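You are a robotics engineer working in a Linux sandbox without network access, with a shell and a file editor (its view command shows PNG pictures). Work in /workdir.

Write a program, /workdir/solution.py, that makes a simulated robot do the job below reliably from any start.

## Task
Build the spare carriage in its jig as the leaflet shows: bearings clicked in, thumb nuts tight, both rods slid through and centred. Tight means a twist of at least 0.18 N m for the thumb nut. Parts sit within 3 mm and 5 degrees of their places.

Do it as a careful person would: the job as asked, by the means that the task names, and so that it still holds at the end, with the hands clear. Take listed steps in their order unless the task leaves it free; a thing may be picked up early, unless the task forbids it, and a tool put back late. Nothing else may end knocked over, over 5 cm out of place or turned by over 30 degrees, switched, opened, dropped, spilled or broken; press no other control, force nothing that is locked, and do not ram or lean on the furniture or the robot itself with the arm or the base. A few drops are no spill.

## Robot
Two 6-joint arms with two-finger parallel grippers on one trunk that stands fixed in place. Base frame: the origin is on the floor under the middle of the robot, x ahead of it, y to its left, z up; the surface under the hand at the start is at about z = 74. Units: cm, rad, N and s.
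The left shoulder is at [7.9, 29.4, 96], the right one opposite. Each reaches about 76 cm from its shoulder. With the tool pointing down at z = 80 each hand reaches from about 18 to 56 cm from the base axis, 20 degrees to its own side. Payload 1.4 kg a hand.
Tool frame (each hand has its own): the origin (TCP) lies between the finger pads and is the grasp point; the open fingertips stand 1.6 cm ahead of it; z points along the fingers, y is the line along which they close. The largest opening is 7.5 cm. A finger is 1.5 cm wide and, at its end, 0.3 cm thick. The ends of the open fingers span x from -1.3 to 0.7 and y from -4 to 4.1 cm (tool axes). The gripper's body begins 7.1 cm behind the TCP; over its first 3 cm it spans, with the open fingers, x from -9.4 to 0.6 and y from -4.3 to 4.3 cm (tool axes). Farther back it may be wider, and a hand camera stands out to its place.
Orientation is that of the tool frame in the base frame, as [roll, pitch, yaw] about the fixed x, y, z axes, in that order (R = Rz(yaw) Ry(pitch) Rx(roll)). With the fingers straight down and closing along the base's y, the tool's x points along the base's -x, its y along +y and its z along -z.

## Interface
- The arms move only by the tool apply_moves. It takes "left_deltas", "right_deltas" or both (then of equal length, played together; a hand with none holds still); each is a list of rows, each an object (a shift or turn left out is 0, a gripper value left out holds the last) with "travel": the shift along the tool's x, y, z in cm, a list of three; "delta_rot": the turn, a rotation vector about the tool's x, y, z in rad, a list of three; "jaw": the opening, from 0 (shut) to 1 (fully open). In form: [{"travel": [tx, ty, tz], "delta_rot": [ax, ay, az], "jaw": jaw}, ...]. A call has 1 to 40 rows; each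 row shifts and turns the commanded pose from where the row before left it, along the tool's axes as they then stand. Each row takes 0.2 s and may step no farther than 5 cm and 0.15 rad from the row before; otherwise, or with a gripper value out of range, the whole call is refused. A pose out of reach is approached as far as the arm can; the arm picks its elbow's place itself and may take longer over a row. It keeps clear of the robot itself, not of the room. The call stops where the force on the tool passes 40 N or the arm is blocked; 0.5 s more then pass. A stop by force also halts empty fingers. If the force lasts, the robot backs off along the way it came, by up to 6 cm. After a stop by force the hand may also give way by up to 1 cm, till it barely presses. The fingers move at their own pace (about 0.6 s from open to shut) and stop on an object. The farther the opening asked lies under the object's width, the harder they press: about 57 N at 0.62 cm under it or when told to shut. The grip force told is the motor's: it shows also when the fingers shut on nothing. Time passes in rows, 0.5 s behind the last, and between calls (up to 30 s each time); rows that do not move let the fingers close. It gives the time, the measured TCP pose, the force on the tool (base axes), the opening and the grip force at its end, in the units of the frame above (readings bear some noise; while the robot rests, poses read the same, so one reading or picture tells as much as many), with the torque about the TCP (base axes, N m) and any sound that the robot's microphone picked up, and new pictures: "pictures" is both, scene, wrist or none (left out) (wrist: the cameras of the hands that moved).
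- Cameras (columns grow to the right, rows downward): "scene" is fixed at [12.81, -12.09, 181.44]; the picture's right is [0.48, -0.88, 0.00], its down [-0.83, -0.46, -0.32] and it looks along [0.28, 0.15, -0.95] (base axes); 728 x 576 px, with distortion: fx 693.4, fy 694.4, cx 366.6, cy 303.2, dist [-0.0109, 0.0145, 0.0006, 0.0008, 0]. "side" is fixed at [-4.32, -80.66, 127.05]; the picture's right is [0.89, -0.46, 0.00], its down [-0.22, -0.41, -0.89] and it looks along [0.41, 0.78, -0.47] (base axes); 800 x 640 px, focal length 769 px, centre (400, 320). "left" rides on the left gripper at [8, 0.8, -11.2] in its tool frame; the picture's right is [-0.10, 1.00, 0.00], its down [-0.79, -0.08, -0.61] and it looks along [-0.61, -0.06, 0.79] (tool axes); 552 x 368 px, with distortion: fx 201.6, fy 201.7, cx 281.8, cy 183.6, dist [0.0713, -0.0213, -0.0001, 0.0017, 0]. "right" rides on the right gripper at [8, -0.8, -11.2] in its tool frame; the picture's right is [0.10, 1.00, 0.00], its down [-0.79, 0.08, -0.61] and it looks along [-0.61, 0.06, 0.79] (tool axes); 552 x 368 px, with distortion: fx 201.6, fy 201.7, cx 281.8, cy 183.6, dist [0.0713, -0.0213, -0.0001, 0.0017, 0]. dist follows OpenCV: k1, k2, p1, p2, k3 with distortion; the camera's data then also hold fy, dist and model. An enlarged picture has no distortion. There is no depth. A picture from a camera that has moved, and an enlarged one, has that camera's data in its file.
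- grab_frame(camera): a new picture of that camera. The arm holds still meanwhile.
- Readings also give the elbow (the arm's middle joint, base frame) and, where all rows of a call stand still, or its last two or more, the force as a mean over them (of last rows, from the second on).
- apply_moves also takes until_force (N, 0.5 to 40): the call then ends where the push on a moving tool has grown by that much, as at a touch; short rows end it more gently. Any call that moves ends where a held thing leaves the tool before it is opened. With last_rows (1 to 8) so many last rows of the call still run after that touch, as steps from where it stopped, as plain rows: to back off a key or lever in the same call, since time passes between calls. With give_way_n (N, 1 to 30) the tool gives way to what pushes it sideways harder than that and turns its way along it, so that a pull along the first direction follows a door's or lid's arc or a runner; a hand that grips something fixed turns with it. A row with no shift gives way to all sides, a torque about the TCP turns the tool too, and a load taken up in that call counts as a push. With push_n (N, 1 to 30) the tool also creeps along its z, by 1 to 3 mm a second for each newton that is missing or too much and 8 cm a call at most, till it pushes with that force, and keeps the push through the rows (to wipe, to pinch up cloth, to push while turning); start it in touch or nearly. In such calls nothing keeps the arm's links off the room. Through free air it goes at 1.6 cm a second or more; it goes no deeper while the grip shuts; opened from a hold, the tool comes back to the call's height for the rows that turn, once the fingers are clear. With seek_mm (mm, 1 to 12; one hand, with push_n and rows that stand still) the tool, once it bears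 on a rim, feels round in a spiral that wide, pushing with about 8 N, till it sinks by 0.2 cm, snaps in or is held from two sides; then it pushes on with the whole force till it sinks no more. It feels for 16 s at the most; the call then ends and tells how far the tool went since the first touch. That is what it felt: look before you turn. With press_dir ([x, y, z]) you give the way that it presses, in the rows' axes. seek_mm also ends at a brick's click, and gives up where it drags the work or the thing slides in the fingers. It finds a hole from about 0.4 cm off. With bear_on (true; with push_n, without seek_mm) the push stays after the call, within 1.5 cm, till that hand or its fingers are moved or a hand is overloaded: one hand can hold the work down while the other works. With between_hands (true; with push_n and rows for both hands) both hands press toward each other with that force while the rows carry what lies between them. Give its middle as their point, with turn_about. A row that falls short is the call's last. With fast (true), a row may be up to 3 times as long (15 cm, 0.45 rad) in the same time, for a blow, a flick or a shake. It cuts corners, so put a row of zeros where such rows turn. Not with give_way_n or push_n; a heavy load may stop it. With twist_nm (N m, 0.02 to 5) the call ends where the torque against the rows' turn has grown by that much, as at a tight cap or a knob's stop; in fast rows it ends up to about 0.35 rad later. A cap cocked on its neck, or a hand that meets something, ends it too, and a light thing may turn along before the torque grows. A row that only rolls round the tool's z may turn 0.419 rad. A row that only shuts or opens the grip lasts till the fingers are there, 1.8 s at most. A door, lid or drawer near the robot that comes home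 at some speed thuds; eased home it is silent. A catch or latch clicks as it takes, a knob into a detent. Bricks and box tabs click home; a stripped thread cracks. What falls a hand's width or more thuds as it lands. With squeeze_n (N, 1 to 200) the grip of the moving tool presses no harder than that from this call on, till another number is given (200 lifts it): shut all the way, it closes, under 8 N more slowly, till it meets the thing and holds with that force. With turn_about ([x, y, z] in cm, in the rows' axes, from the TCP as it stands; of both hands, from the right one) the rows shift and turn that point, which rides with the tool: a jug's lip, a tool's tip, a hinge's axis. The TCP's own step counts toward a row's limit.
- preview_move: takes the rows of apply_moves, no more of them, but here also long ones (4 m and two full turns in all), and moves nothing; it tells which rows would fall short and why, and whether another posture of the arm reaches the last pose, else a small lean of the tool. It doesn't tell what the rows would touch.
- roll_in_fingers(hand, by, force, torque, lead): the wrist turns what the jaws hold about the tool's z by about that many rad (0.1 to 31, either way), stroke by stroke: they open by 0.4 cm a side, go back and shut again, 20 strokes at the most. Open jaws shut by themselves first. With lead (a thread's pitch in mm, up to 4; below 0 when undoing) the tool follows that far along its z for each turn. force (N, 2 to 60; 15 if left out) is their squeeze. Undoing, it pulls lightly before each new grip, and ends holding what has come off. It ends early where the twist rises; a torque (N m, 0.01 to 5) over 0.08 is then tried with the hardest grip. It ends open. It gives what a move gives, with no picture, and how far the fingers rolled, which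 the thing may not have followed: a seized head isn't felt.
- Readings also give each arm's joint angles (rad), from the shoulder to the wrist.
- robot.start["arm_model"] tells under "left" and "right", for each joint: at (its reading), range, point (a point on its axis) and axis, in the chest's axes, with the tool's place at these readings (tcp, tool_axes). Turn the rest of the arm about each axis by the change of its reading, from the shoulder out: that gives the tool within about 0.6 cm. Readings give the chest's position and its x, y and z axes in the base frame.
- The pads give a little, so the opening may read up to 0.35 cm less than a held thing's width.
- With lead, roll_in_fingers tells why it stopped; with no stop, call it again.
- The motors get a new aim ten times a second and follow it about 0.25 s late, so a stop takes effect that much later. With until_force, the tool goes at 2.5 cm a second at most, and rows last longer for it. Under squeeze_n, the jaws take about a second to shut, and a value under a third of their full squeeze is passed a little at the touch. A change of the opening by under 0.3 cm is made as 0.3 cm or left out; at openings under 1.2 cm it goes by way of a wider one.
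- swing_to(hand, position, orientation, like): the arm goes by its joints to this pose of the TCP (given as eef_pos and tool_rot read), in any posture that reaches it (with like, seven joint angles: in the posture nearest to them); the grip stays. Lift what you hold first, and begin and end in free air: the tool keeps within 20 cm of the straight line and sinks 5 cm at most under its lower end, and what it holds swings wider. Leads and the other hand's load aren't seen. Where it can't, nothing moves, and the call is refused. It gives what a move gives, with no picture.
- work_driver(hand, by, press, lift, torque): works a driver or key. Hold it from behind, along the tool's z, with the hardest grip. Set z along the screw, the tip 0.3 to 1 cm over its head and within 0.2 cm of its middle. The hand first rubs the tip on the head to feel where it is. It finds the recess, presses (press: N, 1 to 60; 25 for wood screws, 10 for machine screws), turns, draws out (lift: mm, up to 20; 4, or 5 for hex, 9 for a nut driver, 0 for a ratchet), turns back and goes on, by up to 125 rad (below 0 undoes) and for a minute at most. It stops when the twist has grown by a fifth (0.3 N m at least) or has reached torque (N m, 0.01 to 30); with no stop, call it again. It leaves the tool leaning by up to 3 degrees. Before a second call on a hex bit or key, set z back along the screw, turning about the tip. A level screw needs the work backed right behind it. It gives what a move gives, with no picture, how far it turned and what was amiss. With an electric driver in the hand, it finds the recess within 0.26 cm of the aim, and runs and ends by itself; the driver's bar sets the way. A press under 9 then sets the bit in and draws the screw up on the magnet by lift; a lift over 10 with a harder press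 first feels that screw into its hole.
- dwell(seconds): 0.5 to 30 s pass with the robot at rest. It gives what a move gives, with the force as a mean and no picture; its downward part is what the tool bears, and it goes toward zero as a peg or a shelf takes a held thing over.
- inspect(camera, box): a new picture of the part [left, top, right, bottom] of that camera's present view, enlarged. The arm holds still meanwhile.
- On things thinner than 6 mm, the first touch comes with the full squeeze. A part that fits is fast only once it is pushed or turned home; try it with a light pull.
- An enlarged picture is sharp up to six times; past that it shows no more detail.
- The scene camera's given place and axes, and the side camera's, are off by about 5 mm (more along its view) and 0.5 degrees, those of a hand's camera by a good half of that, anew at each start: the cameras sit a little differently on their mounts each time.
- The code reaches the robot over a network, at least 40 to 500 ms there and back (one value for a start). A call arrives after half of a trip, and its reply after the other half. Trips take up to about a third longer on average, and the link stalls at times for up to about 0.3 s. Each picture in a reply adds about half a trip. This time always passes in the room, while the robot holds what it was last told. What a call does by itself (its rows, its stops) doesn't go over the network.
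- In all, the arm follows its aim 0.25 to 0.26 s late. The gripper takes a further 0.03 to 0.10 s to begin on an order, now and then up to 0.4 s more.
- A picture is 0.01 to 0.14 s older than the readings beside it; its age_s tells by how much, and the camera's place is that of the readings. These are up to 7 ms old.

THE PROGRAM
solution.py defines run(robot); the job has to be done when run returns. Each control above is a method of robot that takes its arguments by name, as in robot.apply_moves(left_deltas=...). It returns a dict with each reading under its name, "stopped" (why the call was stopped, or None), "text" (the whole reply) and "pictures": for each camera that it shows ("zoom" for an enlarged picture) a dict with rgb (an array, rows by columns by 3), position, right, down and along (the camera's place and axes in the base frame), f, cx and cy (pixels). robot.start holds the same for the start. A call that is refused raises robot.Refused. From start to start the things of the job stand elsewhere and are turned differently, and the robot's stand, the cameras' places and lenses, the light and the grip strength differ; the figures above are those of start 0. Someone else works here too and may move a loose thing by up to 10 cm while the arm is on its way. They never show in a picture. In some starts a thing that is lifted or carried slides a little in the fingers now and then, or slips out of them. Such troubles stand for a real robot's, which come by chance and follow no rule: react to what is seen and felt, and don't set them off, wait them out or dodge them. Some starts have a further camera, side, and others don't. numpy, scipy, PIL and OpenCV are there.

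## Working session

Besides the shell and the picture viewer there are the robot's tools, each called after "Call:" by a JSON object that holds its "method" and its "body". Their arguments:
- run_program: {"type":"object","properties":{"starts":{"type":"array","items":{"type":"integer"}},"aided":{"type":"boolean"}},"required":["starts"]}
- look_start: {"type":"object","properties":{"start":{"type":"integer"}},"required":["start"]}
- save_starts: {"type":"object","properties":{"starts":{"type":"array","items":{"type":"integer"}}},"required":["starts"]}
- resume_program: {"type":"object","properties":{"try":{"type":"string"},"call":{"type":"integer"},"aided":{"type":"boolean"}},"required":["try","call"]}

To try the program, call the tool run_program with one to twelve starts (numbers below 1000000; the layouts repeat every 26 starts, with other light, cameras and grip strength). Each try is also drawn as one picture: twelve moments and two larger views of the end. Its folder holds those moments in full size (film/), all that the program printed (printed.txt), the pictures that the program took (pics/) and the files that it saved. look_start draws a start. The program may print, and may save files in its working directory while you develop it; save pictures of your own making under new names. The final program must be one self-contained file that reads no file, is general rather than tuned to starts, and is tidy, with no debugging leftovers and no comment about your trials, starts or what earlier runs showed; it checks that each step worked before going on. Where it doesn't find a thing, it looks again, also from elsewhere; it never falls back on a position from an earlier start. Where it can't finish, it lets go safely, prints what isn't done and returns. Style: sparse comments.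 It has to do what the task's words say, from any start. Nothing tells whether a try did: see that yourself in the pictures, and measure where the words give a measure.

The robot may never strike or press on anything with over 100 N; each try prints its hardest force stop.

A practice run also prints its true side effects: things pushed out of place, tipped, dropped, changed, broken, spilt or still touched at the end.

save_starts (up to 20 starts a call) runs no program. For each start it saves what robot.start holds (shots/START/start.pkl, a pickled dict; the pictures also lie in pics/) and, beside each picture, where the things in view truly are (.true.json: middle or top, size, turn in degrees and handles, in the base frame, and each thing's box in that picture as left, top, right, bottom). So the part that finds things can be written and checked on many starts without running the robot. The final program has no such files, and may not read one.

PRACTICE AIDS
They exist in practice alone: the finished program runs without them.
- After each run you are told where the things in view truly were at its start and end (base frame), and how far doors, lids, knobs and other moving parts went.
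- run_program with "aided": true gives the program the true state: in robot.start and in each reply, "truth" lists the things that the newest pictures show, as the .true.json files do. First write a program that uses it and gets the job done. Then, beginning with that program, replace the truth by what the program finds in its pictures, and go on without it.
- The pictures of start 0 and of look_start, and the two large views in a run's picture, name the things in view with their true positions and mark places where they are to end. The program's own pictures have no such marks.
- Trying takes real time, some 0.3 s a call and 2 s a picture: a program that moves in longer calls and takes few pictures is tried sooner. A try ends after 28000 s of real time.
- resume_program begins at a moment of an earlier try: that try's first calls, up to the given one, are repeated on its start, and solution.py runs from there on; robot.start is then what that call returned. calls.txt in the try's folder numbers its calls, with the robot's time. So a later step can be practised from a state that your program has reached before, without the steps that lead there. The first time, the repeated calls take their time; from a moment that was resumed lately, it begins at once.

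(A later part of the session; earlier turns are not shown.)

```bash
cd /workdir; cat src/h_fetch.py; cat src/f_plan.py
```

```text
# ---------------------------------------------------------------- fetching things

# How far from its seat a part first meets its guide, and how hard it is held (N).
ENTRY = {BEARING: 0.6, IDLER: 1.6, SPACER: 3.6, COVER: 1.6, NUT: 1.1, ROD: 14.8}
SQUEEZE = {BEARING: 200, IDLER: 25, SPACER: 25, COVER: 40, NUT: 40, ROD: 200}
ROD_SHORT = 6.2      # a rod is let go so far before its seat, and taken anew by its end


def stations(kind, seat):
    """The poses through which the hand has to take a part at its seat, each with the lift needed there."""
    if kind is ROD:
        return [(seat @ Pose(p=-back * UP), 2) for back in (ROD_SHORT, 11, ENTRY[ROD] + 1.5)]
    if kind is NUT:
        return [(seat.moved(0.6 * UP).turned(turn * UP), 2) for turn in (0, -0.9)]
    return [(seat.moved((0 if kind is BEARING else 0.3) * UP), ENTRY[kind] + 1.2)]


def leaning(kind, axis, rods):
    """For a thing set down with this axis: how far from rest it is, and how far from how it is needed."""
    upright, flat = math.acos(min(1, abs(axis[2]))), math.asin(min(1, abs(axis[2])))
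    if kind is BEARING:
        skew = math.acos(min(1, abs(unit(axis * (1, 1, 0)) @ rods)))
        return flat / 32, skew + 2 * (skew > 40 * RAD)
    if kind is NUT and (axis[2] < 0 or upright > 45 * RAD):
        return flat / 15, 4.0
    return {ROD: flat / 4, COVER: upright / 10, SPACER: upright / 22}.get(kind, upright / 32), 0.0


class Fetcher(Bench):
    def placing(self, arm, room, kind, hold, width, place, margin, short=0.0):
        """The best of the poses in which a thing held so can be brought to its place, or so far short of it."""
        choices, back, clear = [], hold.inv(), 0.04 if kind is BEARING else CLEAR
        steep = 0.7 if kind is NUT else 0.5      # a nut held more aslant is seen edge-on, and its depth misjudged
        for seat in seatings(kind, place):
            if (seat.R @ back.R)[2, 2] < -steep:
                eases = []
                for station, lift in stations(kind, seat):
                    eases.append(room.ease(arm, (station @ back).moved(short * UP), (width + 0.65, width), clear, lift, margin))
                    if eases[-1] is None:
                        break
                else:
                    choices.append((min(eases), seat))
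        return best(choices)

    def free_spots(self, room, kind, place):
        """Bare places on the table, handy for the arm that is nearest to the place."""
        base = min((arm.kin.base for arm in self.arms), key=lambda b: norm(b - place.p))
        points = grid(TABLE + 0.8, 1.5, (24, -46, 62, 46)).reshape(-1, 3)
        flat = spatial.cKDTree(room.points[room.points[:, 2] < TABLE + 8, :2])
        free = np.minimum(flat.query(points[:, :2])[0], inset(self.table, points) - 2) * (room.slabs.distance(points - 0.5 * UP) > 0)
        free -= {COVER: 4.5, ROD: 5.5}.get(kind, 0)
        merit = 0.4 * np.minimum(free, 5) - 0.05 * np.abs(np.linalg.norm((points - base)[:, :2], axis=1) - 46)
        merit -= 0.02 * np.abs(points[:, 1] - 0.3 * base[1])
        spots = []
        for i in np.argsort(-merit):
            if free[i] > 2.6 and len(spots) < 12 and all(norm(points[i] - p) > 5 for _, p in spots):
                spots.append((merit[i], points[i]))
        return spots

    def staging(self, arm, room, kind, hold, width, spots, lenience=1.0):
        """The best way to set a thing down so that it comes to rest as it is needed."""
        attitudes = []
        for yaw, tilt in itertools.product(np.arange(24) * 15 * RAD, TILTS):
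            R = tool_axes(yaw, tilt)
            lean, amiss = leaning(kind, R @ hold.R[:, 2], self.jig.R[:, 1])
            depth = -np.min(hold(kind.points) @ R[2] - R[2] @ hold.p)
            fingers = min(R[2] @ (vec(x, 0, 1.49) - hold.p) for x in (FRONT, -0.65))
            drop = max(0.03, 0.15 - fingers - depth)
            if lean < lenience * RAD and drop < 0.6 * lenience:
                attitudes.append((1.7 * lean / RAD + amiss + 2 * drop, R, depth + drop))
        found = None
        for cost, R, height in sorted(attitudes, key=lambda a: a[0]):
            for merit, spot in spots:
                if found and 1.6 + merit - cost < found[0]:
                    break
                tool = Pose(R, vec(*spot[:2], TABLE + height) - R @ hold.p)
                ease = room.ease(arm, tool, (width + 1.0,))
                if ease is not None and (not found or ease + merit - cost > found[0]):
                    points = (tool @ hold)(kind.points)
                    if room.tree.query(points)[0].min() > 0.8 and inset(self.table, points).min() > 1:
                        found = ease + merit - cost, tool
        return found

    def choose(self, thing, place, arms, near=None):
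        """The best grip: one that serves for the place as well, else one to set the thing down with."""
        room, options = self.room(thing), {}
        for grip in grips(thing):
            for arm in arms:
                ease = room.ease(arm, grip.tool, (grip.span + 0.7, grip.width), lift=3)
                if ease is not None:
                    merit = ease - grip.cost - (0.8 * near.gap(grip.tool)[1] if near else 0)
                    merit -= sum(shift < 2 and turn < 0.45 for shift, turn in map(grip.tool.gap, self.bad_grips))
                    options[arm, grip.key] = best([(merit, arm, grip), options.get((arm, grip.key), (None,))])
        options = sorted(options.values(), key=lambda o: -o[0])
        spots = self.free_spots(room, thing.kind, place)
        for margin in (1.0, 0.6, None, 0.3) if thing.kind in SMALL else (1.0, 0.6, 0.3, None):
            found = None
            for merit, arm, grip in options:
                if found and merit + (1.3 if margin else 2.8) < found[0]:
                    break
                then = (self.placing(arm, room, thing.kind, grip.hold, grip.width, place, margin) if margin else
                        self.staging(arm, room, thing.kind, grip.hold, grip.width, spots))
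                if then and (not found or merit + then[0] > found[0]):
                    found = merit + then[0], arm, grip
            if found:
                note('plan', thing.kind.name, thing.pose.p, thing.pose.R[:, 2], found[1].side, 'margin', margin, 'merit', float(found[0]), 'z', found[2].tool.R[:, 2], 'y', found[2].tool.R[:, 1])  #DBG
                return found
        return None

    def opening(self, arm, thing, grip):
        room = self.room(thing)
        return next((grip.span + more for more in (1.8, 1.4, 1.0) if room.clearance(arm, grip.tool, grip.span + more) > 0.25),
                    grip.span + 0.7)

    def pick(self, thing, place):
        """Takes the thing up; gives the arm that holds it, or None."""
        plan = self.choose(thing, place, self.arms)
        if not plan:
            thing = self.find_again(self.approach(thing.pose.p), thing)
            plan = thing and self.choose(thing, place, self.arms)
        if not plan:
            if thing and thing.kind in SMALL:
                self.rake(thing)
            return None
        _, arm, grip = plan
        for _ in range(3):
            self.travel(arm, grip.tool.moved(5.5 * UP), grip.span + 1.8)
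            thing = self.find_again(arm, thing)
            plan = thing and not self.fast(thing, place) and self.choose(thing, place, [arm], grip.tool)
            if not plan:
                return None
            before, (_, arm, grip) = grip, plan
            shift, turn = before.tool.gap(grip.tool)
            if shift < 2.5 and turn < 0.4:
                break
        else:
            self.travel(arm, grip.tool.moved(4 * UP))
        if self.take(arm, thing, grip):
            return arm
        self.bad_grips.append(grip.tool)
        arm.trim = Pose()
        return None

    def approach(self, point):
        """Brings the nearer hand to where it sees a place closely; gives that arm."""
        arm = min(self.arms, key=lambda a: norm(a.kin.base - point))
        out = unit((point - arm.kin.base) * (1, 1, 0))
        tilt = 30 * RAD * ramp(norm(point - arm.kin.base), 45, 70)
        self.travel(arm, Pose(tool_axes(math.atan2(out[1], out[0]), tilt), point + 8 * UP - 2 * out), OPENING)
        return arm

    def take(self, arm, thing, grip):
        arm.jaw = self.opening(arm, thing, grip)
        arm.move(grip.tool.moved(3.0 * UP), 1.5)
        arm.move(grip.tool.moved(2.2 * UP))
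        before = thing.pose
        if not self.measure(arm, thing):
            self.rise(arm, 4)
            return False
        tool = grip.tool.moved(thing.pose.p - before.p)
        long = 1 if thing.kind is COVER else 2
        if abs(before.R[2, long]) < 0.9:
            tool = tool.turned(swing(before.R[:, long], thing.pose.R[:, long])[2] * UP, thing.pose.p)
        arm.move(tool.moved(1.6 * UP))
        arm.settle(tool.moved(1.5 * UP), TIP, 0.12, 3)
        arm.move(tool, 0.5, free=False)
        arm.settle(tool, TIP, 0.15, 2)
        note('at grip', arm.miss(tool, grip.hold.p))  #DBG
        if arm.miss(tool, TIP)[2] < -0.15:
            arm.press(0 * UP, 2)
        arm.shut(SQUEEZE[thing.kind])
        note('shut', float(arm.width), 'of', float(grip.width))  #DBG
        if not -min(0.6, grip.width / 2) < arm.width - grip.width < 0.15 or thing.kind is BEARING and self.heard("snap"):
            arm.open(grip.span + 1.0)
            self.rise(arm, 5)
            return False
        pitch = rotvec(arm.pose().R.T @ tool.R) * (0, 1, 0)
        arm.held, arm.gripped = thing, arm.width
        arm.hold = Pose(rot(pitch) @ grip.hold.R, arm.pose().inv()(thing.pose.p) * (1, 0, 1))
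        self.rise(arm, 4.5, 1.0)
        self.measure_held(arm)
        return True

    def find_again(self, arm, thing):
        """Looks for the thing at its place and then around it; it may have been moved."""
        kind, centre = thing.kind, thing.pose.p
        if kind not in SMALL:
            self.look_around(arm, centre, 7)
            found = thing if self.measure(arm, thing) else None
        else:
            nearest = lambda radius: min((t for t in self.look_around(arm, centre, radius) if t.kind is kind),
                                         key=lambda t: norm(t.pose.p - centre), default=None)
            found = nearest(5)
            if not found or norm(found.pose.p - centre) > 2.5:
                found = thing if self.measure(arm, thing, 0.45 if covered(centre, self.loose(CARRIAGE), 0) else 0.62) else nearest(13)
        self.things = [t for t in self.things if t not in (thing, found)] + [found] * bool(found)
        self.prune(found)
        return found

    def raking(self, thing):
        """The best stroke that draws a part to a handier place with the side of the shut fingers."""
        room, choices, centre = self.room(thing), [], thing.pose.p
        points = thing.pose(thing.kind.points)
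        top = points[:, 2].max()
        for arm, skew in itertools.product(self.arms, (0, 8, -8, 18, -18, 30, -30, 45, -45)):
            out = rot(skew * RAD * UP) @ unit((centre - arm.kin.base) * (1, 1, 0))
            heading, edge = math.atan2(out[1], out[0]), np.max((points - centre) @ out)
            for length in (3, 4.5, 6):
                track = centre - np.linspace(1, length, 8)[:, None] * out
                free = min(room.tree.query(track)[0].min(), room.slabs.distance(track * (1, 1, 0) + (TABLE + 0.4) * UP).min())
                if free < edge + 0.7:
                    break
                handy = min(free - edge, 2.5) / 2.5 - 0.25 * max(0, norm((track[-1] - arm.kin.base)[:2]) - 67.5)
                for roll, tilt, beyond in itertools.product((90, -90), range(45, 70, 4), (1.0, 0.6, 0.2, -0.3, -0.8, -1.2)):
                    R = tool_axes(heading, tilt * RAD, roll * RAD)
                    sunk = max(0, beyond) * math.tan((80 - tilt) * RAD)
                    tool = Pose(R, vec(*(centre + (edge + beyond) * out)[:2], top + 0.22 - sunk) - 1.49 * R[:, 2])
                    eases = [room.ease(arm, tool.moved(-back * out), (0.0,), 0.05, 2.5) for back in (0, length)]
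                    if None not in eases:
                        choices.append((min(eases) + handy + 1.5 * min(beyond, 0.7) + sunk, arm, tool, -length * out))
        return best(choices)

    def rake(self, thing):
        for _ in range(2):
            plan = self.raking(thing)
            if not plan:
                return
            _, arm, tool, stroke = plan
            self.travel(arm, tool.moved(5 * UP + 0.3 * stroke), 0.0)
            before, thing = thing.pose.p, self.find_again(arm, thing)
            if not thing or norm(thing.pose.p - before) > 3:
                return
        arm.move(arm.reachable(tool.moved(2 * UP)))
        plan = self.measure(arm, thing) and self.raking(thing)
        if plan and plan[1] is arm:
            _, arm, tool, stroke = plan
            note('rake', thing.kind.name, thing.pose.p, arm.side, tool.R[:, 2], tool.R[:, 0], tool.p + 1.49 * tool.R[:, 2] - thing.pose.p, stroke, 'spare', arm.solve(tool)[1])  #DBG
            if arm.pose().gap(tool)[1] > 0.3:
                self.rise(arm, 4)
                self.travel(arm, tool.moved(4 * UP))
            arm.move(tool.moved(1.5 * UP))
            arm.settle(tool.moved(1.2 * UP), TIP, 0.12, 3)
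            arm.move(tool, 0.4, free=False)
            note('  at', arm.miss(tool, TIP)); arm.look_at(footprint(thing.pose.p, 3))  #DBG
            arm.glide(arm.line(tool, tool.moved(stroke), 0.3), -2.0 * UP, push=True)
            note('  end', arm.miss(tool.moved(stroke), TIP)); arm.look_at(footprint(thing.pose.p + stroke, 5))  #DBG
            arm.press(0 * UP, 2)
            thing.pose = thing.pose.moved(stroke)
        self.rise(arm, 5)

    def let_go(self, arm, more=0.7):
        thing = arm.held
        thing.pose = arm.pose() @ arm.hold
        arm.open(arm.width + more + 0.2)
        return thing

    def lay_down(self, thing):
        """Takes it that a thing has come to rest below where it was."""
        axis, centre = thing.pose.R[:, 2], thing.pose.p
        if thing.kind is COVER:
            R, height = rot(swing(axis, UP)) @ thing.pose.R, 0.25
        else:
            axis = UP if abs(axis[2]) > 0.7 and thing.kind is not ROD else unit(axis * (1, 1, 0))
            R, height = about(axis), thing.kind.extent(axis)
        if any(covered(centre, [rest], 0) for rest in self.loose({ROD: ROD_REST, COVER: COVER_REST}.get(thing.kind))):
            thing.pose = Pose(R, vec(*centre[:2], TABLE + RESTS[thing.kind]))
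        else:
            thing.pose = Pose(R, vec(*centre[:2], floor_at([t for t in self.things if t is not thing], centre) + height))

    def set_down(self, arm, place):
        kind, room = arm.held.kind, self.room(arm.held)
        spots = self.free_spots(room, kind, place)
        found = self.staging(arm, room, kind, arm.hold, arm.width, spots) or self.staging(arm, room, kind, arm.hold, arm.width, spots, 6)
        if not found:
            raise Stuck("there is no place to set the " + kind.name + " down")
        tool = found[1]
        note('stage', tool.p, (tool @ arm.hold).R[:, 2])  #DBG
        self.travel(arm, tool.moved(4 * UP))
        arm.move(tool.moved(0.8 * UP))
        for depth in (0, 0.25, 0.5):
            arm.move(tool.moved(-depth * UP), 0.4, free=False)
            if arm.miss(tool.moved(-depth * UP), arm.hold.p)[2] < -0.15:
                break
        self.lay_down(self.let_go(arm, 1.0))
        self.rise(arm, 5)

    def search(self, kind):
        for views in (VIEWS, MORE_VIEWS):
            pics = self.scan(self.left, views) + self.scan(self.right, views)
            if views is VIEWS:
                first = pics
            if kind not in SMALL:
                self.failures = []
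                self.list_large(first + pics * (views is not VIEWS), kind)
            self.list_parts(first + pics * (views is not VIEWS))
            if any(self.failed(t) < 3 for t in self.likeliest(kind)):
                return
        self.failures = []

    def lodged(self, kind, place):
        """A thing that sits on this place's guide already, or None."""
        return next((t for t in self.loose(kind) if all(arm.held is not t for arm in self.arms)
                     and norm((t.pose.p - place.p)[:2]) < 0.7 and abs(t.pose.R[:, 2] @ place.R[:, 2]) > 0.95), None)

    def fast(self, thing, place):
        """Whether a thing must not be lifted, since the plate would come up with it."""
        return thing is self.lodged(thing.kind, place) and (thing.kind is NUT or thing.kind is BEARING and self.heard("snap"))

    def fetch(self, kind, place):
        """Ends with a part of this kind in a hand that can bring it to the place, or with one lodged there."""
        searches = 0
        for _ in range(16):
            arm, lodged = next((a for a in self.arms if a.held), None), self.lodged(kind, place)
            things = [lodged] if lodged else [t for t in self.likeliest(kind) if self.failed(t) < 3]
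            if arm:
                found = not lodged and self.placing(arm, self.room(arm.held), kind, arm.hold, arm.width + 0.1, place,
                                                    0.25, 0.2 * (kind is BEARING))
                if found:
                    return arm, found[1]
                self.set_down(arm, place)
            elif lodged and (self.failed(lodged) or self.fast(lodged, place)):
                self.failures = []
                return None, None
            elif things:
                thing = min(things, key=lambda t: norm(t.pose.p - place.p) + 20 * self.failed(t))
                self.failures.append(thing.pose.p)
                if self.pick(thing, place):
                    self.failures.pop()
            elif searches < 3:
                searches += 1
                self.search(kind)
        raise Stuck("no " + kind.name + " could be " + ("fetched" if things else "found"))

    def recover(self):
        """After a move was stopped: sees what the hand still holds, and gets clear."""
        arm = self.busy
        arm.read(arm.robot.dwell(seconds=1.0))
        arm.resume()
        thing, arm.held = arm.held, arm.held if arm.holds() else None
        if thing and not arm.held and arm.width > 0.4:
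            arm.held, arm.gripped = thing, arm.width
            self.rise(arm, 3, 1.0)
            self.set_down(arm, self.jig)
        elif thing and not arm.held:
            thing.pose = arm.pose() @ arm.hold
            self.lay_down(thing)
        elif not thing and arm.jaw == 0 and arm.width > 0.4:
            arm.open(arm.width + 1.2)
        elif thing and thing.kind is ROD:
            arm.move(arm.reachable(arm.pose().moved(-2.5 * (arm.pose() @ arm.hold).R[:, 2])), 0.5, free=False)
        self.rise(arm, 4, 1.0)
        if arm.held:
            self.measure_held(arm)


# ---------------------------------------------------------------- planning

TILTS = np.r_[-30:45:5, 44, 47, 50, 52] * RAD
CLEAR = 0.1


class Hull:
    """Several convex solids, each grown by a margin."""

    def __init__(self, solids, margins):
        self.normals = np.vstack([s.normals for s in solids]).T
        self.offsets = np.concatenate([s.offsets + m for s, m in zip(solids, margins)])
        self.starts = np.cumsum([0] + [len(s.offsets) for s in solids[:-1]])

    def distance(self, points):
        return np.maximum.reduceat(points @ self.normals - self.offsets, self.starts, 1).min(1)


class Hand:
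    """The gripper with its wrist and camera, for keeping clear of things."""

    def __init__(self, sign, width):
        across = lambda side, y0, y1: Solid(*[[(x, y, z) for x, z in side] for y in (y0, y1)], DARK)
        solids = finger_solids(width)[:4] + [
            across([(0.6, -4.5), (-6.5, -4.5), (-9.5, -5), (-9.5, -6), (0.6, -6)], -width / 2 - 2.4, width / 2 + 2.4),
            prism(oblong(-4.45, 0, 5.05, max(4.3, width / 2 + 2.8)), -8.7, -6, DARK),
            cylinder(2.9, -19, -8.7, DARK, n=8, x=-4.4),
            prism(oblong(-7.5, 0, 6, 3.3), -20, -14, DARK),
            prism(oblong(3, 0.4 * sign, 5, 0.9), -12.9, -11.7, DARK),
            across([(8.9, -11), (10.2, -12.3), (8.6, -13.9), (7, -12.3)], 0.8 * sign - 1.2, 0.8 * sign + 1.2)]
        margins = [0, 0.1, 0, 0.1, 0.3, 0.4, 0.8, 1.0, 0.4, 0.35]
        self.hull = Hull(solids, margins)
        self.corners = np.vstack([s.corners for s in solids])
        self.margins = np.repeat(margins, [len(s.corners) for s in solids])


hand_of = functools.lru_cache(None)(Hand)


class Room:
    """What the hand has to keep clear of."""

    def __init__(self, things):
        self.points = np.vstack([t.pose(t.kind.points) for t in things])
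        slabs = [s.placed(t.pose) for t in things for s in t.kind.slabs]
        self.slabs = Hull(slabs, [0.0] * len(slabs))
        self.tree = spatial.cKDTree(self.points)

    def distance(self, points):
        return min(self.gap(points).min(), self.tree.query(points)[0].min())

    def gap(self, points):
        return np.minimum(points[:, 2] - TABLE, self.slabs.distance(points))

    def clearance(self, arm, tool, width):
        hand = hand_of(arm.sign, round(width, 1))
        least = np.min(self.gap(tool(hand.corners)) - hand.margins)
        if least > 0:
            local = (self.points - tool.p) @ tool.R
            near = (np.abs(local[:, 1]) < 8) & (np.abs(local[:, 0] + 1.5) < 14) & (np.abs(local[:, 2] + 9) < 13)
            least = min(least, hand.hull.distance(local[near]).min(initial=9))
        return least

    def ease(self, arm, tool, widths, clear=CLEAR, lift=4.0, margin=SPARE):
        """How well the arm can take up this pose from above; None if it can't."""
        q, spare = arm.solve(tool)
        if spare < margin or arm.solve(tool.moved(lift * UP))[1] < margin - 0.07:
            return None
        least = 9
        for pose, width in [(tool, w) for w in widths] + [(tool.moved(1.2 * UP), widths[0])]:
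            least = min(least, self.clearance(arm, pose, width))
            if least < clear:
                return None
        return (min(least, 0.6) / 0.6 + 0.8 * math.sqrt(min(spare, 2.5) / 2.5) - 0.4 * ramp(q[2], 1.1, 0.65)
                - 0.3 * math.acos(min(1, -tool.R[2, 2])) - 0.1 * abs(q[5]))


class Grip:
    """A way to take a thing: the tool's pose, the thing's pose in the tool, and its width."""

    def __init__(self, tool, hold, width, cost=0.0):
        self.tool, self.hold, self.width, self.cost = tool, hold, width, cost
        self.key = tuple(np.round(np.r_[hold.R[:, 2] * 12, hold.p * 4]).astype(int))


def pinch(R, centre, depth):
    """The tool's pose with its fingers' lowest corner this far below a point between them."""
    anchor = vec(0.5 * np.clip(-R[2, 0] / 0.64, -1, 1), 0, 1.49)
    lowest = min(R[2] @ vec(x, 0, 1.49) for x in (FRONT, -0.65))
    return Pose(R, vec(*(centre - R @ anchor)[:2], centre[2] - depth - lowest))


def small_grips(part):
    kind, centre, axis = part.kind, part.pose.p, part.pose.R[:, 2]
    upright = abs(axis[2]) > 0.995
    if upright:
        axis = np.sign(axis[2]) * UP
    if kind is not NUT and axis[2] < 0:
        axis = -axis
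    below = min(kind.extent(axis), 1.0) - (0.2 if kind is NUT and axis[2] < 0 else 0.3)
    for yaw in (0 if upright else math.atan2(axis[1], axis[0])) + np.arange(36) * 10 * RAD:
        for tilt in TILTS:
            R = tool_axes(yaw, tilt)
            local = R.T @ axis
            skew = math.asin(min(1, abs(local[1])))
            if skew < (12 if abs(axis[2]) > 0.5 else 31) * RAD:
                tool, width, local = pinch(R, centre, below), 2 * kind.radius, unit(local * (1, 0, 1))
            elif skew > 78 * RAD and kind is BEARING:
                tool, width, local, skew = pinch(R, centre, 0.25), 2 * kind.half, vec(0, 1, 0), math.pi / 2 - skew
            else:
                continue
            if kind is not NUT and local[2] > 0:
                local = -local
            grip = Grip(tool, Pose(about(local), tool.inv()(centre)), width, 1.5 * skew)
            grip.span = width * math.cos(skew) + 2 * (kind.half + kind.radius - width / 2) * math.sin(skew)
            yield grip


def cover_grips(cover):
    for yaw, tilt, roll in itertools.product((90, -90), range(0, 55, 5), (0, 6, -6, 11, -11)):
        R = cover.pose.R @ rot(roll * RAD * vec(0, 1, 0)) @ tool_axes(yaw * RAD, tilt * RAD)
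        for y in (0, -1.8, 1.8, -5.2, 5.2):
            depth = min(0.65 + 2.5 * abs(roll) * RAD, cover.pose.p[2] - TABLE - 0.12 - 2.9 * abs(roll) * RAD)
            tool = pinch(R, cover.pose([0, y, 0]), depth)
            grip = Grip(tool, tool.inv() @ cover.pose, 5.0, 0.05 * abs(y) + 0.04 * abs(roll))
            grip.span, grip.key = 5.0, (yaw, tilt, roll, y)
            yield grip


def rod_grips(rod, tilts=(25, 30, 35), lengths=(12.0, 13.5)):
    """Grips that point along the rod, with so much of it standing out ahead."""
    for sign, tilt, lean, ahead in itertools.product((1, -1), tilts, range(-48, 49, 8), lengths):
        axis = sign * rod.pose.R[:, 2]
        R = rot(lean * RAD * axis) @ tool_axes(math.atan2(axis[1], axis[0]), tilt * RAD)
        depth = min(0.9, rod.pose.p[2] - TABLE - 0.12)
        tool = pinch(R, rod.pose.p + (10 - ahead) * axis, depth)
        tool = tool.moved(R[:, 1] * tool.inv()(rod.pose.p)[1])
        cost = 0.03 * (35 - tilt) + 0.004 * abs(lean) + 0.1 * (ahead - 12)
        grip = Grip(tool, Pose(about(R.T @ axis), tool.inv()(rod.pose.p)), 0.8, cost)
        grip.span, grip.key = 0.8, (tilt, ahead)
        yield grip


def nut_grip(centre, heading, tilt):
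    return pinch(tool_axes(heading, tilt), centre, 0.2)


def grips(thing):
    return {COVER: cover_grips, ROD: rod_grips}.get(thing.kind, small_grips)(thing)


def seatings(kind, place):
    """The poses in which a thing fills its place."""
    if kind is COVER:
        return [place, place @ Pose(rot(math.pi * UP))]
    flips = (0,) if kind is NUT else (0, math.pi)
    return [place @ Pose(rot([flip, 0, 0]) @ rot(spin * UP)) for flip in flips for spin in np.arange(0, 360, 6) * RAD]


def best(choices):
    """Of (merit, ...) tuples, the best one that has a merit."""
    return max((c for c in choices if c[0] is not None), key=lambda c: c[0], default=None)
```

```bash
cd /workdir; cat src/g_bench.py; cat tools/lg.sh; cat tools/show.py; cat tools/show2.py
```

```text
# ---------------------------------------------------------------- moving about and looking

TILES = ([20, 0, 296, 184], [256, 0, 532, 184])
JIG_TILES = ([115, 0, 437, 215], *TILES)
# Poses to look from, for the left arm and mirrored for the right: x, y, z, heading, tilt.
VIEWS = [(30, 35, 100, 0, 0), (30, 12, 100, -15, 0), (52, 22, 102, -5, 20)]
MORE_VIEWS = [(40, 42, 100, 15, 10), (42, 4, 98, -30, 15), (24, 24, 97, -10, -5), (55, 36, 102, 8, 25)]
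JIG_VIEWS = [(44, 10, 98, 0, 10), (44, -4, 98, -15, 20), (36, 18, 99, 0, 0), (52, 16, 100, 0, 20)]
PARKED = (26, 48, 98, 35, 5)


def footprint(centre, radius, height=1.0):
    return np.vstack([ring(radius, z, 12) for z in (-height, height)]) + centre


class Bench:
    """The two arms, and what is known of the things on the table."""

    def __init__(self, robot):
        self.arms = self.right, self.left = Arm(robot, "right"), Arm(robot, "left")
        self.things = [Thing(PLATFORM, Pose(p=TABLE * UP))]
        self.jig = self.table = self.busy = None
        self.failures, self.bad_grips = [], []

    def listen(self):
        for arm in self.arms:
            arm.heard = ""

    def heard(self, sound):
        return any(sound in arm.heard for arm in self.arms)

    def room(self, *without):
        return Room([t for t in self.things if t not in without])

    def loose(self, *kinds):
        return [t for t in self.things if t.kind in kinds and not t.mounted]

    def lacking(self, kind):
        return COUNTS[kind] - sum(t.kind is kind and t.mounted for t in self.things)

    def failed(self, thing):
        return sum(norm((p - thing.pose.p)[:2]) < 1.5 for p in self.failures)

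    def likeliest(self, kind):
        """The loose things of a kind that are most to be believed in."""
        return sorted(self.loose(kind), key=lambda t: 0.25 * self.failed(t) - t.merit)[:self.lacking(kind)]

    def prune(self, keep=None):
        """Forgets doubtful parts beyond the number that there must be."""
        for kind in SMALL:
            sure = self.likeliest(kind) + [keep]
            self.things = [t for t in self.things if t not in self.loose(kind) or t in sure or t.merit > 1.45]

    def raised(self, arm, q, height):
        J = arm.kin.jacobian(q)
        out = unit((arm.pose(q).p - arm.kin.base) * (1, 1, 0))
        step = np.linalg.solve(np.array([out @ J[:3, 1:3], J[2, 1:3]]) + [[0, -6], [0, 0]], [-0.3 * height, height])
        return np.clip(q + np.r_[0, step, 0, 0, 0], LIMITS[:, 0] + 0.04, LIMITS[:, 1] - 0.04)

    def travel(self, arm, pose, jaw=None):
        """Goes to a pose in free air, rising on the way as far as is needed to clear things."""
        if self.busy is not arm:
            if self.busy:
                self.park(self.busy)
            arm.resume()
        self.busy = arm
        if norm(pose.p - arm.pose().p) > 12:
            arm.trim = Pose()
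        room, start, goal = self.room(arm.held), arm.links(), arm.solve(arm.reachable(pose, 0.7))[0]
        width = max(arm.width, jaw or 0)

        def clearance(q):
            tool = arm.pose(q)
            load = room.distance((tool @ arm.hold)(arm.held.kind.points)) if arm.held else 9
            return min(room.clearance(arm, tool, width), load)

        enough, routes = min(2.0, 0.8 * clearance(start), 0.8 * clearance(goal)), []
        for height in (0, 3, 6, 10, 15):
            stops = [start, self.raised(arm, start, height), self.raised(arm, goal, height), goal] if height else [start, goal]
            least = min(clearance(q) for a, b in zip(stops, stops[1:]) for q in arm.sweep(a, b, 1.5))
            routes.append((least, [q for a, b in zip(stops, stops[1:]) for q in arm.sweep(a, b)]))
            if least >= enough:
                break
        if jaw is not None:
            arm.jaw = min(jaw, OPENING)
        note('travel', arm.side, pose.p, 'rise', height, 'least', float(best(routes)[0]))  #DBG
        arm.glide(best(routes)[1], rest=2)

    def visit(self, arm, view, jaw=None):
        x, y, z, heading, tilt = view
        pose = Pose(tool_axes(arm.sign * heading * RAD, tilt * RAD), [x, arm.sign * y, z])
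        while arm.solve(pose)[1] < 0.2 and pose.p[2] > 92:
            pose = pose.moved(-UP)
        self.travel(arm, pose, jaw)

    def park(self, arm):
        self.visit(arm, PARKED)
        self.busy = None

    def rise(self, arm, height, step=1.5):
        above = lambda: arm.reachable(arm.pose().moved(height * UP))
        while height > 1 and arm.solve(above())[1] < 0.03:
            height -= 0.5
        arm.move(above(), step, free=False)

    def assembly(self):
        """The carriage as far as it is built."""
        return PLATE + [s.placed(self.jig.inv() @ t.pose) for t in self.things if t.mounted for s in t.kind.solids]

    def occluders(self, arm, pic):
        """What hides parts of the jig: the hand, what it holds, and what lies loose on the carriage."""
        lying = [t for t in self.loose(*COUNTS) if t is not arm.held and covered(t.pose.p, self.loose(CARRIAGE), 0)]
        return [pic.hand] + scene(pic, lying) + ([(arm.held.kind.solids, arm.eye.inv() @ arm.hold)] if arm.held else [])

    def sight(self, arm, pics=None):
        """Fits the jig in a picture, and corrects the arm's model by it."""
        pics = pics or [arm.look_at(self.jig(footprint(-UP, 11)))]
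        pose, _, spread = arm.expect(self.jig)
        doubt, solids, others = math.sqrt(max(np.linalg.eigvalsh(spread[:2, :2]))), STAND + self.assembly(), self.occluders(arm, pics[0])
        span = int(np.clip(pics[0].f / max(pose.p[2], 5) * (2.5 * doubt + 0.6), 12, 120))
        start = slide(pics[0], solids, pose, others, span, turns=np.arange(-2, 3) * 0.035 if doubt > 1 else (0.0,))
        firm = np.linalg.inv(4 * spread + np.linalg.inv(stiffness(0.5, 0.015)))
        fit = Fit(pics, solids, start, firm, others, prior=pose, reaches=(10, 7, 4, 2.5))
        note('sight', arm.side, 'doubt', doubt, 'sup', fit.support, fit.count, twist(pose, fit.pose) * [1, 1, 1, 57, 57, 57]); snap('sight', fit, pics)  #DBG
        if fit.support < 0.6 or fit.count < 100:
            return False
        arm.learn(self.jig, fit)
        arm.anchor(self.jig, fit.pose)
        return True

    def glimpse(self, arm, pic):
        """Corrects the hand's place by a part of the jig that a picture happens to show."""
        pose, scale = pic.pose.inv() @ self.jig, pic.f / norm(self.jig.p - pic.pose.p)
        fit = Fit([pic], STAND + self.assembly(), pose, stiffness(vec(0.4, 0.4, 0.15), 0.002, pic.pose.R.T),
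                  self.occluders(arm, pic), reaches=(0.6 * scale, 0.25 * scale, 5, 2.5))
        note('glimpse', fit.support, fit.count, twist(self.jig, pic.pose @ fit.pose)[:3]); snap('glimpse', fit, [pic])  #DBG
        if fit.support > 0.6 and fit.count > 80:
            arm.anchor(self.jig, fit.pose)
            pic.pose = arm.camera()

    def anchor(self, arm, *close):
        """Corrects the hand's place by a view of the carriage, and by any closer ones."""
        wide = arm.look_at(self.jig(footprint(0 * UP, 7.5)))
        pose, solids = wide.pose.inv() @ self.jig, self.assembly()
        others = self.occluders(arm, wide) + [(STAND, pose)]
        fits = [Fit([wide, *close], solids, pose, stiffness(0.25, 0.006), others, (9, 5, 2.5))]
        if fits[0].support < 0.7:
            start = slide(wide, solids, pose, others, 36)
            fits.append(Fit([wide, *close], solids, start, stiffness(0.5, 0.01), others, (7, 4, 2.5), pose))
        fit = max(fits, key=lambda f: f.support + 0.03 * (f is fits[0]))
        note('register', np.array([f.support for f in fits]), fit.count, twist(self.jig, arm.camera() @ fit.pose) * [1, 1, 1, 57, 57, 57]); snap('reg', fit, [wide, *close])  #DBG
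        if fit.support > 0.55:
            arm.anchor(self.jig, fit.pose)

    def locate_jig(self):
        for box, arm, view in itertools.product(JIG_TILES, self.arms, JIG_VIEWS):
            self.visit(arm, view, 0.0)
            pic = arm.look(box)
            fit = find_jig(pic)
            note('jig', fit.support, fit.count); snap('jig', fit, [pic])  #DBG
            if fit.support > 0.62 and fit.count > 150:
                seen = pic.pose @ fit.pose
                self.jig = Pose(rot(wrap(math.atan2(seen.R[1, 0], seen.R[0, 0]), math.pi) * UP), vec(*seen.p[:2], DECK))
                if seen.R[:, 0] @ self.jig.R[:, 0] < 0:
                    fit.pose = fit.pose @ Pose(rot(math.pi * UP))
                arm.learn(self.jig, fit)
                self.things += [Thing(HOLDER, self.jig), Thing(CARRIAGE, self.jig)]
                return
        raise Stuck("the jig was not found")

    def calibrate(self, arm):
        """Looks at the jig from several sides, to learn how the arm's readings err."""
        out = unit((self.jig.p - arm.kin.base) * (1, 1, 0))
        seen = 0
        for turn, tilt, height, aside in ((0, 15, 18, 0), (35, 20, 13, 0), (-35, 30, 9, 0), (0, 45, 8, 0),
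                                          (-20, 10, 12, 14), (20, 25, 16, 6), (0, 30, 14, -4), (-15, 20, 18, 4)):
            pose = Pose(tool_axes(math.atan2(out[1], out[0]) + arm.sign * turn * RAD, tilt * RAD),
                        self.jig.p + height * UP - 0.6 * height * math.tan(tilt * RAD) * out + vec(-1, arm.sign * aside, 0))
            for _ in range(10):
                if arm.solve(pose)[1] > 0.5:
                    self.travel(arm, pose)
                    seen += self.sight(arm)
                    break
                pose = pose.moved(-2 * out)
            if seen == 5:
                return
        if seen < 3:
            raise Stuck("the " + arm.side + " hand's camera did not find the jig")

    def scan(self, arm, views):
        pics = []
        for view in views:
            self.visit(arm, view, 0.0)
            pics += [arm.look(tile) for tile in TILES]
        return pics

    def survey(self):
        for arm in self.arms:
            if not arm.find_fingers():
                self.visit(arm, VIEWS[0])
                arm.find_fingers()
        self.park(self.left)
        self.locate_jig()
        pics = []
        for arm in self.arms:
            self.calibrate(arm)
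            pics += self.scan(arm, VIEWS[::-1])
        if not self.find_fixtures(pics):
            pics += self.scan(self.left, MORE_VIEWS) + self.scan(self.right, MORE_VIEWS)
            if not self.find_fixtures(pics):
                raise Stuck("the cover or the rods were not found")
        self.list_parts(pics)

    def find_fixtures(self, pics):
        self.table = find_table(pics)
        found = [Thing(HOLDER, self.jig)]
        for kind, z, hx, hy in ((BOARD, 0.8, 7, 10), (COVER_REST, 1.9, 2.5, 6.2), (ROD_REST, 0.8, 4, 6)):
            merit, pose = find_slab(pics, TABLE + z, hx, hy, found)
            found.append(Thing(kind, pose.moved(-z * UP), merit))
        merit, pose = find_leaflet(pics)
        found.append(Thing(LEAFLET, pose, merit))
        _, board, cover_rest, rod_rest, leaflet = found
        note('fixtures', [(t.kind.name, round(float(t.merit), 2), t.pose.p[:2]) for t in found])  #DBG
        if min(cover_rest.merit, rod_rest.merit) < 0.65:
            return False
        self.things += [t for t in found[1:] if t.merit > 0.5] + [Thing(COVER, cover_rest.pose.moved(RESTS[COVER] * UP), 2)]
        self.things += [Thing(ROD, rod_rest.pose @ Pose(ALONG, [x, 0, RESTS[ROD]]), 2) for x in (2.2, -2.2)]
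        return True

    def list_parts(self, pics):
        sightings = [(t, pic, norm(t.pose.p - pic.pose.p)) for pic in pics for t in PartFinder(pic, self.things, self.table, 0.8).parts()]
        kept = []
        for thing, pic, distance in sorted(sightings, key=lambda s: 0.012 * s[2] - s[0].merit):
            if all(other is pic or norm(thing.pose.p - t.pose.p) > 0.5 + 0.06 * distance for t, other in kept):
                kept.append((thing, pic))
        found = [self.at_rest(t) for t, _ in kept]
        self.things = [t for t in self.things if t not in self.loose(*SMALL)] + found
        self.prune()
        for t in found: note('part', t.kind.name, t.pose.p, t.pose.R[:, 2], float(t.merit))  #DBG

    def list_large(self, pics, kind):
        """Puts down where the cover or the rods may be now: on their rest or on the table."""
        self.things = [t for t in self.things if t not in self.loose(kind)]
        rest = self.loose(COVER_REST if kind is COVER else ROD_REST)[0]
        taken = [t for t in self.things if t.kind not in SMALL and t.kind is not PLATFORM]
        if kind is ROD:
            merit, pose = find_slab(pics, TABLE + 0.8, 4, 6, [t for t in taken if t is not rest])
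            rest.pose = pose.moved(-0.8 * UP) if merit > 0.65 else rest.pose
            self.things += [Thing(ROD, rest.pose @ Pose(ALONG, [x, 0, RESTS[ROD]]), 0.5) for x in (2.2, -2.2)]
            merit, pose = find_rod(pics, self.table, taken)
            self.things += [Thing(ROD, pose, 1 + merit)] * bool(merit > 0.35)
        else:
            merit, pose = find_slab(pics, TABLE + 0.5, 2.5, 6.2, taken)
            self.things.append(Thing(COVER, pose.moved(-0.25 * UP) if merit > 0.65 else rest.pose.moved(RESTS[COVER] * UP), 2))
        note('large', kind.name, float(merit), pose.p, pose.R[:, 1])  #DBG

    def at_rest(self, part):
        """Sets a fitted part upright or level, and on what is under it, where it is nearly so."""
        axis, overhang = part.pose.R[:, 2], 0.0
        if abs(axis[2]) > 0.997 or abs(axis[2]) < 0.07:
            resting = unit(axis * ((0, 0, 1) if abs(axis[2]) > 0.5 else (1, 1, 0)))
            part.pose, axis, overhang = part.pose.turned(swing(axis, resting)), resting, 0.5 * part.kind.radius
        lift = floor_at(self.things, part.pose.p, overhang) + part.kind.extent(axis) - part.pose.p[2]
        part.pose = part.pose.moved(lift * (lift > -0.55) * UP)
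        return part

    def group(self, thing):
        """The thing, with the rest that it lies on and whatever else lies there."""
        for rest in self.loose(COVER_REST, ROD_REST):
            load = [t for t in self.loose(COVER, ROD) if t.pose.p[2] > TABLE + 1.5 and covered(t.pose.p, [rest], 0)]
            if thing in load:
                return [rest] + load
        return [thing]

    def refit(self, pic, thing, reach):
        """Corrects the place of a flat or long thing; gives by how much it is seen too high, or None."""
        group, centre = self.group(thing), thing.pose.p
        placed = lambda things: [s.placed(thing.pose.inv() @ t.pose) for t in things for s in t.kind.solids]
        solids, rest = placed(group), placed(t for t in group if t is not thing)
        firm = stiffness(vec(reach, reach, 0.25), vec(0.008, 0.008, 0.08), pic.pose.R.T)
        pose, scale, fits = pic.pose.inv() @ thing.pose, pic.f / norm(centre - pic.pose.p), []
        for yaw in (None, 0, 0.035, -0.035, 0.07, -0.07):
            start = pose if yaw is None else slide(pic, solids, pic.pose.inv() @ thing.pose.turned(yaw * UP), [pic.hand], int(reach * scale))
            fits.append(Fit([pic], solids, start, firm, [pic.hand], (max(0.3 * scale, 6), max(0.12 * scale, 4), 3, 2.5), pose))
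            if fits[-1].support > 0.8:
                break
        fit = max(fits, key=lambda f: f.support)
        own = Fit([pic], thing.kind.solids, fit.pose, stiffness(0.05, 0.005), [pic.hand, (rest, fit.pose)], (4, 2.5))
        seen = pic.pose @ fit.pose
        note('refit', thing.kind.name, np.array([f.support for f in fits]), fit.count, 'own', own.support, own.count, twist(thing.pose, seen) * [1, 1, 1, 57, 57, 57]); snap('refit', fit, [pic])  #DBG
        if fit.support < 0.4 or own.support < 0.5 or own.count < 30:
            return None
        yaw = twist(thing.pose, seen)[5]
        for t in group:
            t.pose = t.pose.turned(yaw * UP, centre).moved((seen.p - centre) * (1, 1, 0))
        return seen.p[2] - centre[2]

    def look_around(self, arm, centre, radius):
        """Brings the parts near a place up to date; gives those that were seen."""
        pic = arm.look_at(footprint(centre, radius))
        if norm(centre - self.jig.p) < 14:
            self.glimpse(arm, pic)
        for thing in self.loose(BOARD, COVER):
            if np.linalg.norm(thing.pose(thing.kind.points) - centre, axis=1).min() < 5:
                self.refit(pic, thing, 1.2)
        finder = PartFinder(pic, self.things, self.table)
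        found = [self.at_rest(t) for t in finder.parts() if norm(t.pose.p - centre) < 2 * radius]
        for thing in self.loose(*SMALL):
            if finder.shows(thing.pose.p) and norm(thing.pose.p - centre) < radius or any(
                    norm(thing.pose.p - t.pose.p) < 1.6 for t in found):
                self.things.remove(thing)
        self.things += found
        for t in found: note('  seen', t.kind.name, t.pose.p, t.pose.R[:, 2], np.round(t.info, 2)); snap('seen', t.fit, [pic])  #DBG
        return found

    def measure(self, arm, thing, enough=0.5):
        """Fits a loose thing in a close picture; its size tells how high the hand is."""
        kind = thing.kind
        if kind not in SMALL:
            high = self.refit(arm.look_at(thing.pose(1.2 * kind.points)), thing, 1.5)
            arm.trim = arm.trim.moved(-(high or 0) * UP)
            return high is not None
        pic = arm.look_at(footprint(thing.pose.p, 2.0), kind.zoom)
        taller = [t for t in self.things if (t.mounted or t.kind not in (*SMALL, PLATFORM, LEAFLET))
                  and t.pose(t.kind.points)[:, 2].max() > thing.pose.p[2] + 0.3]
        fit = hunt(pic, kind.solids, pic.pose.inv() @ thing.pose, stiffness(0.4, 0.12), [pic.hand] + scene(pic, taller), 0.8)
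        seen = pic.pose @ fit.pose
        note('measure', kind.name, fit.support, fit.count, seen.p - thing.pose.p, seen.R[:, 2]); snap('measure', fit, [pic])  #DBG
        resting = self.at_rest(Thing(kind, seen)).pose
        if fit.support < enough or fit.count < 30 or resting.p[2] - seen.p[2] > 0.95:
            return False
        thing.pose, arm.trim = resting, arm.trim.moved(resting.p - seen.p)
        return True

    def measure_held(self, arm, close=None):
        """Fits the held thing between the fingers."""
        kind, tool = arm.held.kind, arm.eye.inv()
        if kind is ROD:
            return self.measure_rod(arm, close)
        pic = close or arm.look_at((arm.pose() @ arm.hold)(kind.points * 1.15), kind.zoom)
        pitch = 0.15 if kind in SMALL else 0.04
        firm, scale = stiffness(vec(0.2, 0.05, 0.2), vec(0.03, pitch, 0.03), tool.R), pic.f / 14
        reaches, fits = (max(0.15 * scale, 6), max(0.06 * scale, 4), 3, 2.5), []
        turns = (0,) if kind is BEARING and abs(arm.hold.R[1, 2]) > 0.9 else (0, 2 * pitch, -2 * pitch)
        for turn, x, z in itertools.product(turns, (0, -0.35, 0.35, -0.7, 0.7), (0, 0.35, -0.3, -0.65)):
            start = tool @ arm.hold.moved([x, 0, z]).turned([0, turn, 0])
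            fits.append(Fit([pic], kind.solids, start, firm, [pic.hand], reaches))
            if fits[0].support > 0.72 or fits[-1].support > 0.85:
                break
        fit = max(fits, key=lambda f: f.support * min(1, f.count / 60) - 0.2 * norm(f.pose.p - tool(arm.hold.p)))
        note('held', kind.name, fit.support, fit.count, len(fits), twist(arm.hold, arm.eye @ fit.pose) * [1, 1, 1, 57, 57, 57], 'w', float(arm.width)); snap('held', fit, [pic])  #DBG
        if fit.support > 0.45 and fit.count > 25:
            arm.rehold(arm.eye @ fit.pose)

    def measure_rod(self, arm, close):
        """A held rod's sides tell how it lies across the fingers, its ends how far it has slid and dipped."""
        whole, pose = arm.look_at((arm.pose() @ arm.hold)(ROD.points * 1.15)), arm.eye.inv() @ arm.hold
        pics = [whole] + [close] * bool(close)
        firm = stiffness(vec(0.01, 0.05, 0.01), vec(0.03, 0.001, 0.03), arm.eye.R.T)
        fit = Fit(pics, ROD.solids, pose, firm, [whole.hand], (8, 5, 3, 2.5))
        if fit.support > 0.45 and fit.count > 25:
            pose = fit.pose
        shift, clearness = rod_end([whole], pose, [whole.hand], -1, 1.6)
        if clearness > 10:
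            pose = pose @ Pose(p=shift * UP)
        dip = close and rod_tip(close, pose)
        if dip is not None:
            pose = pose.turned(cross(pose.R[:, 2], dip) / 19, pose(-10 * UP))
        note('held rod', fit.support, fit.count, 'rear', float(shift), float(clearness), 'tip moved', (arm.eye @ pose)(10 * UP) - arm.hold(10 * UP), 'w', float(arm.width)); snap('held', fit, pics)  #DBG
        arm.rehold(arm.eye @ pose)

    def seen_at(self, arm, kind, seat, heights, enough=0.6):
        """The pose in which a thing that was let go is seen at or over its seat, or None."""
        pic = arm.look_at(seat(kind.points * 1.3) + np.mean(heights) * UP, kind.zoom)
        others, scale = [pic.hand, (self.assembly(), pic.pose.inv() @ self.jig)], pic.f / norm(seat.p - pic.pose.p)
        firm = stiffness(vec(0.1, 0.1, 0.3), 0.05, pic.pose.R.T)
        fits = [Fit([pic], kind.solids, pic.pose.inv() @ seat.moved(h * UP), firm, others, (0.2 * scale, 0.1 * scale, 3, 2.5))
                for h in heights]
        fit = max(fits, key=lambda f: f.support * min(f.count, 60) + 4 * (f is fits[0]))
        note('seen at', kind.name, np.array([f.support for f in fits]), fit.count, twist(seat, pic.pose @ fit.pose) * [1, 1, 1, 57, 57, 57]); snap('seated', fit, [pic])  #DBG
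        return pic.pose @ fit.pose if fit.support > enough and fit.count > 30 else None
#!/bin/bash
# lg.sh RUN t0 t1 : the log without clutter
grep -v "travel\|  seen \|part \|text [a-z]* stops so far: [0-9]*$" runs/$1*/log.txt | awk -v a=${2:-0} -v b=${3:-99999} '$1>=a && $1<=b' | cut -c1-${4:-170}
"""show.py RUN out idx... : pictures from log.pkl with the fits drawn"""
import sys,pickle,numpy as np,cv2
from PIL import Image
sys.path.insert(0,'/workdir/tools'); from mont import mont
def draw(e,k=1,dots=True):
    im=cv2.resize((255*(e['rgb']/255)**0.8).astype(np.uint8),None,fx=k,fy=k,interpolation=cv2.INTER_CUBIC)
    for f in e['fits']*dots:
        for uv,good in f['uv']:
            for p,g in zip(uv,good): cv2.circle(im,tuple(np.round((p+.5)*k*16-8).astype(int).tolist()),14,(0,255,0) if g else (255,0,0),-1,cv2.LINE_AA,4)
    return im
if __name__=='__main__':
    import glob
    from pics import readlog
    L=readlog(glob.glob('/workdir/runs/'+sys.argv[1]+'*')[0])['pics']
    if len(sys.argv)==2:
        for i,e in enumerate(L): print(i,round(e['t']),e['side'],round(e['f']),e['held'],[(f['tag'],round(f['support'],2)) for f in e['fits']])
    else:
        ims=[]
        for a in sys.argv[2:]:
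            i=int(a.rstrip('n')); im=draw(L[i],1,not a.endswith('n')); cv2.putText(im,str(i),(5,25),0,0.8,(255,255,0),2); ims.append(Image.fromarray(im))
        mont(ims,'/tmp/o.png',2 if len(ims)>1 else 1,None if len(ims)<=4 else (690,460))
import sys,pickle,glob,numpy as np,cv2
from PIL import Image
sys.path.insert(0,'/workdir/tools'); from mont import mont; from show import draw; from pics import readlog
ims=[];C={}
for a in sys.argv[1:]:
    r,a=a.split(':')
    if r not in C: C[r]=readlog(glob.glob('/workdir/runs/*'+r+'*')[-1] if '_' in r else sorted(glob.glob('/workdir/runs/*start'+r))[-1])['pics']
    i=int(a.rstrip('n')); im=draw(C[r][i],1,not a.endswith('n')); cv2.putText(im,r+':'+str(i),(5,25),0,0.7,(255,255,0),2); ims.append(Image.fromarray(im))
mont(ims,'/tmp/o.png',2 if len(ims)<=4 else 3,None if len(ims)<=4 else (500,337))
```

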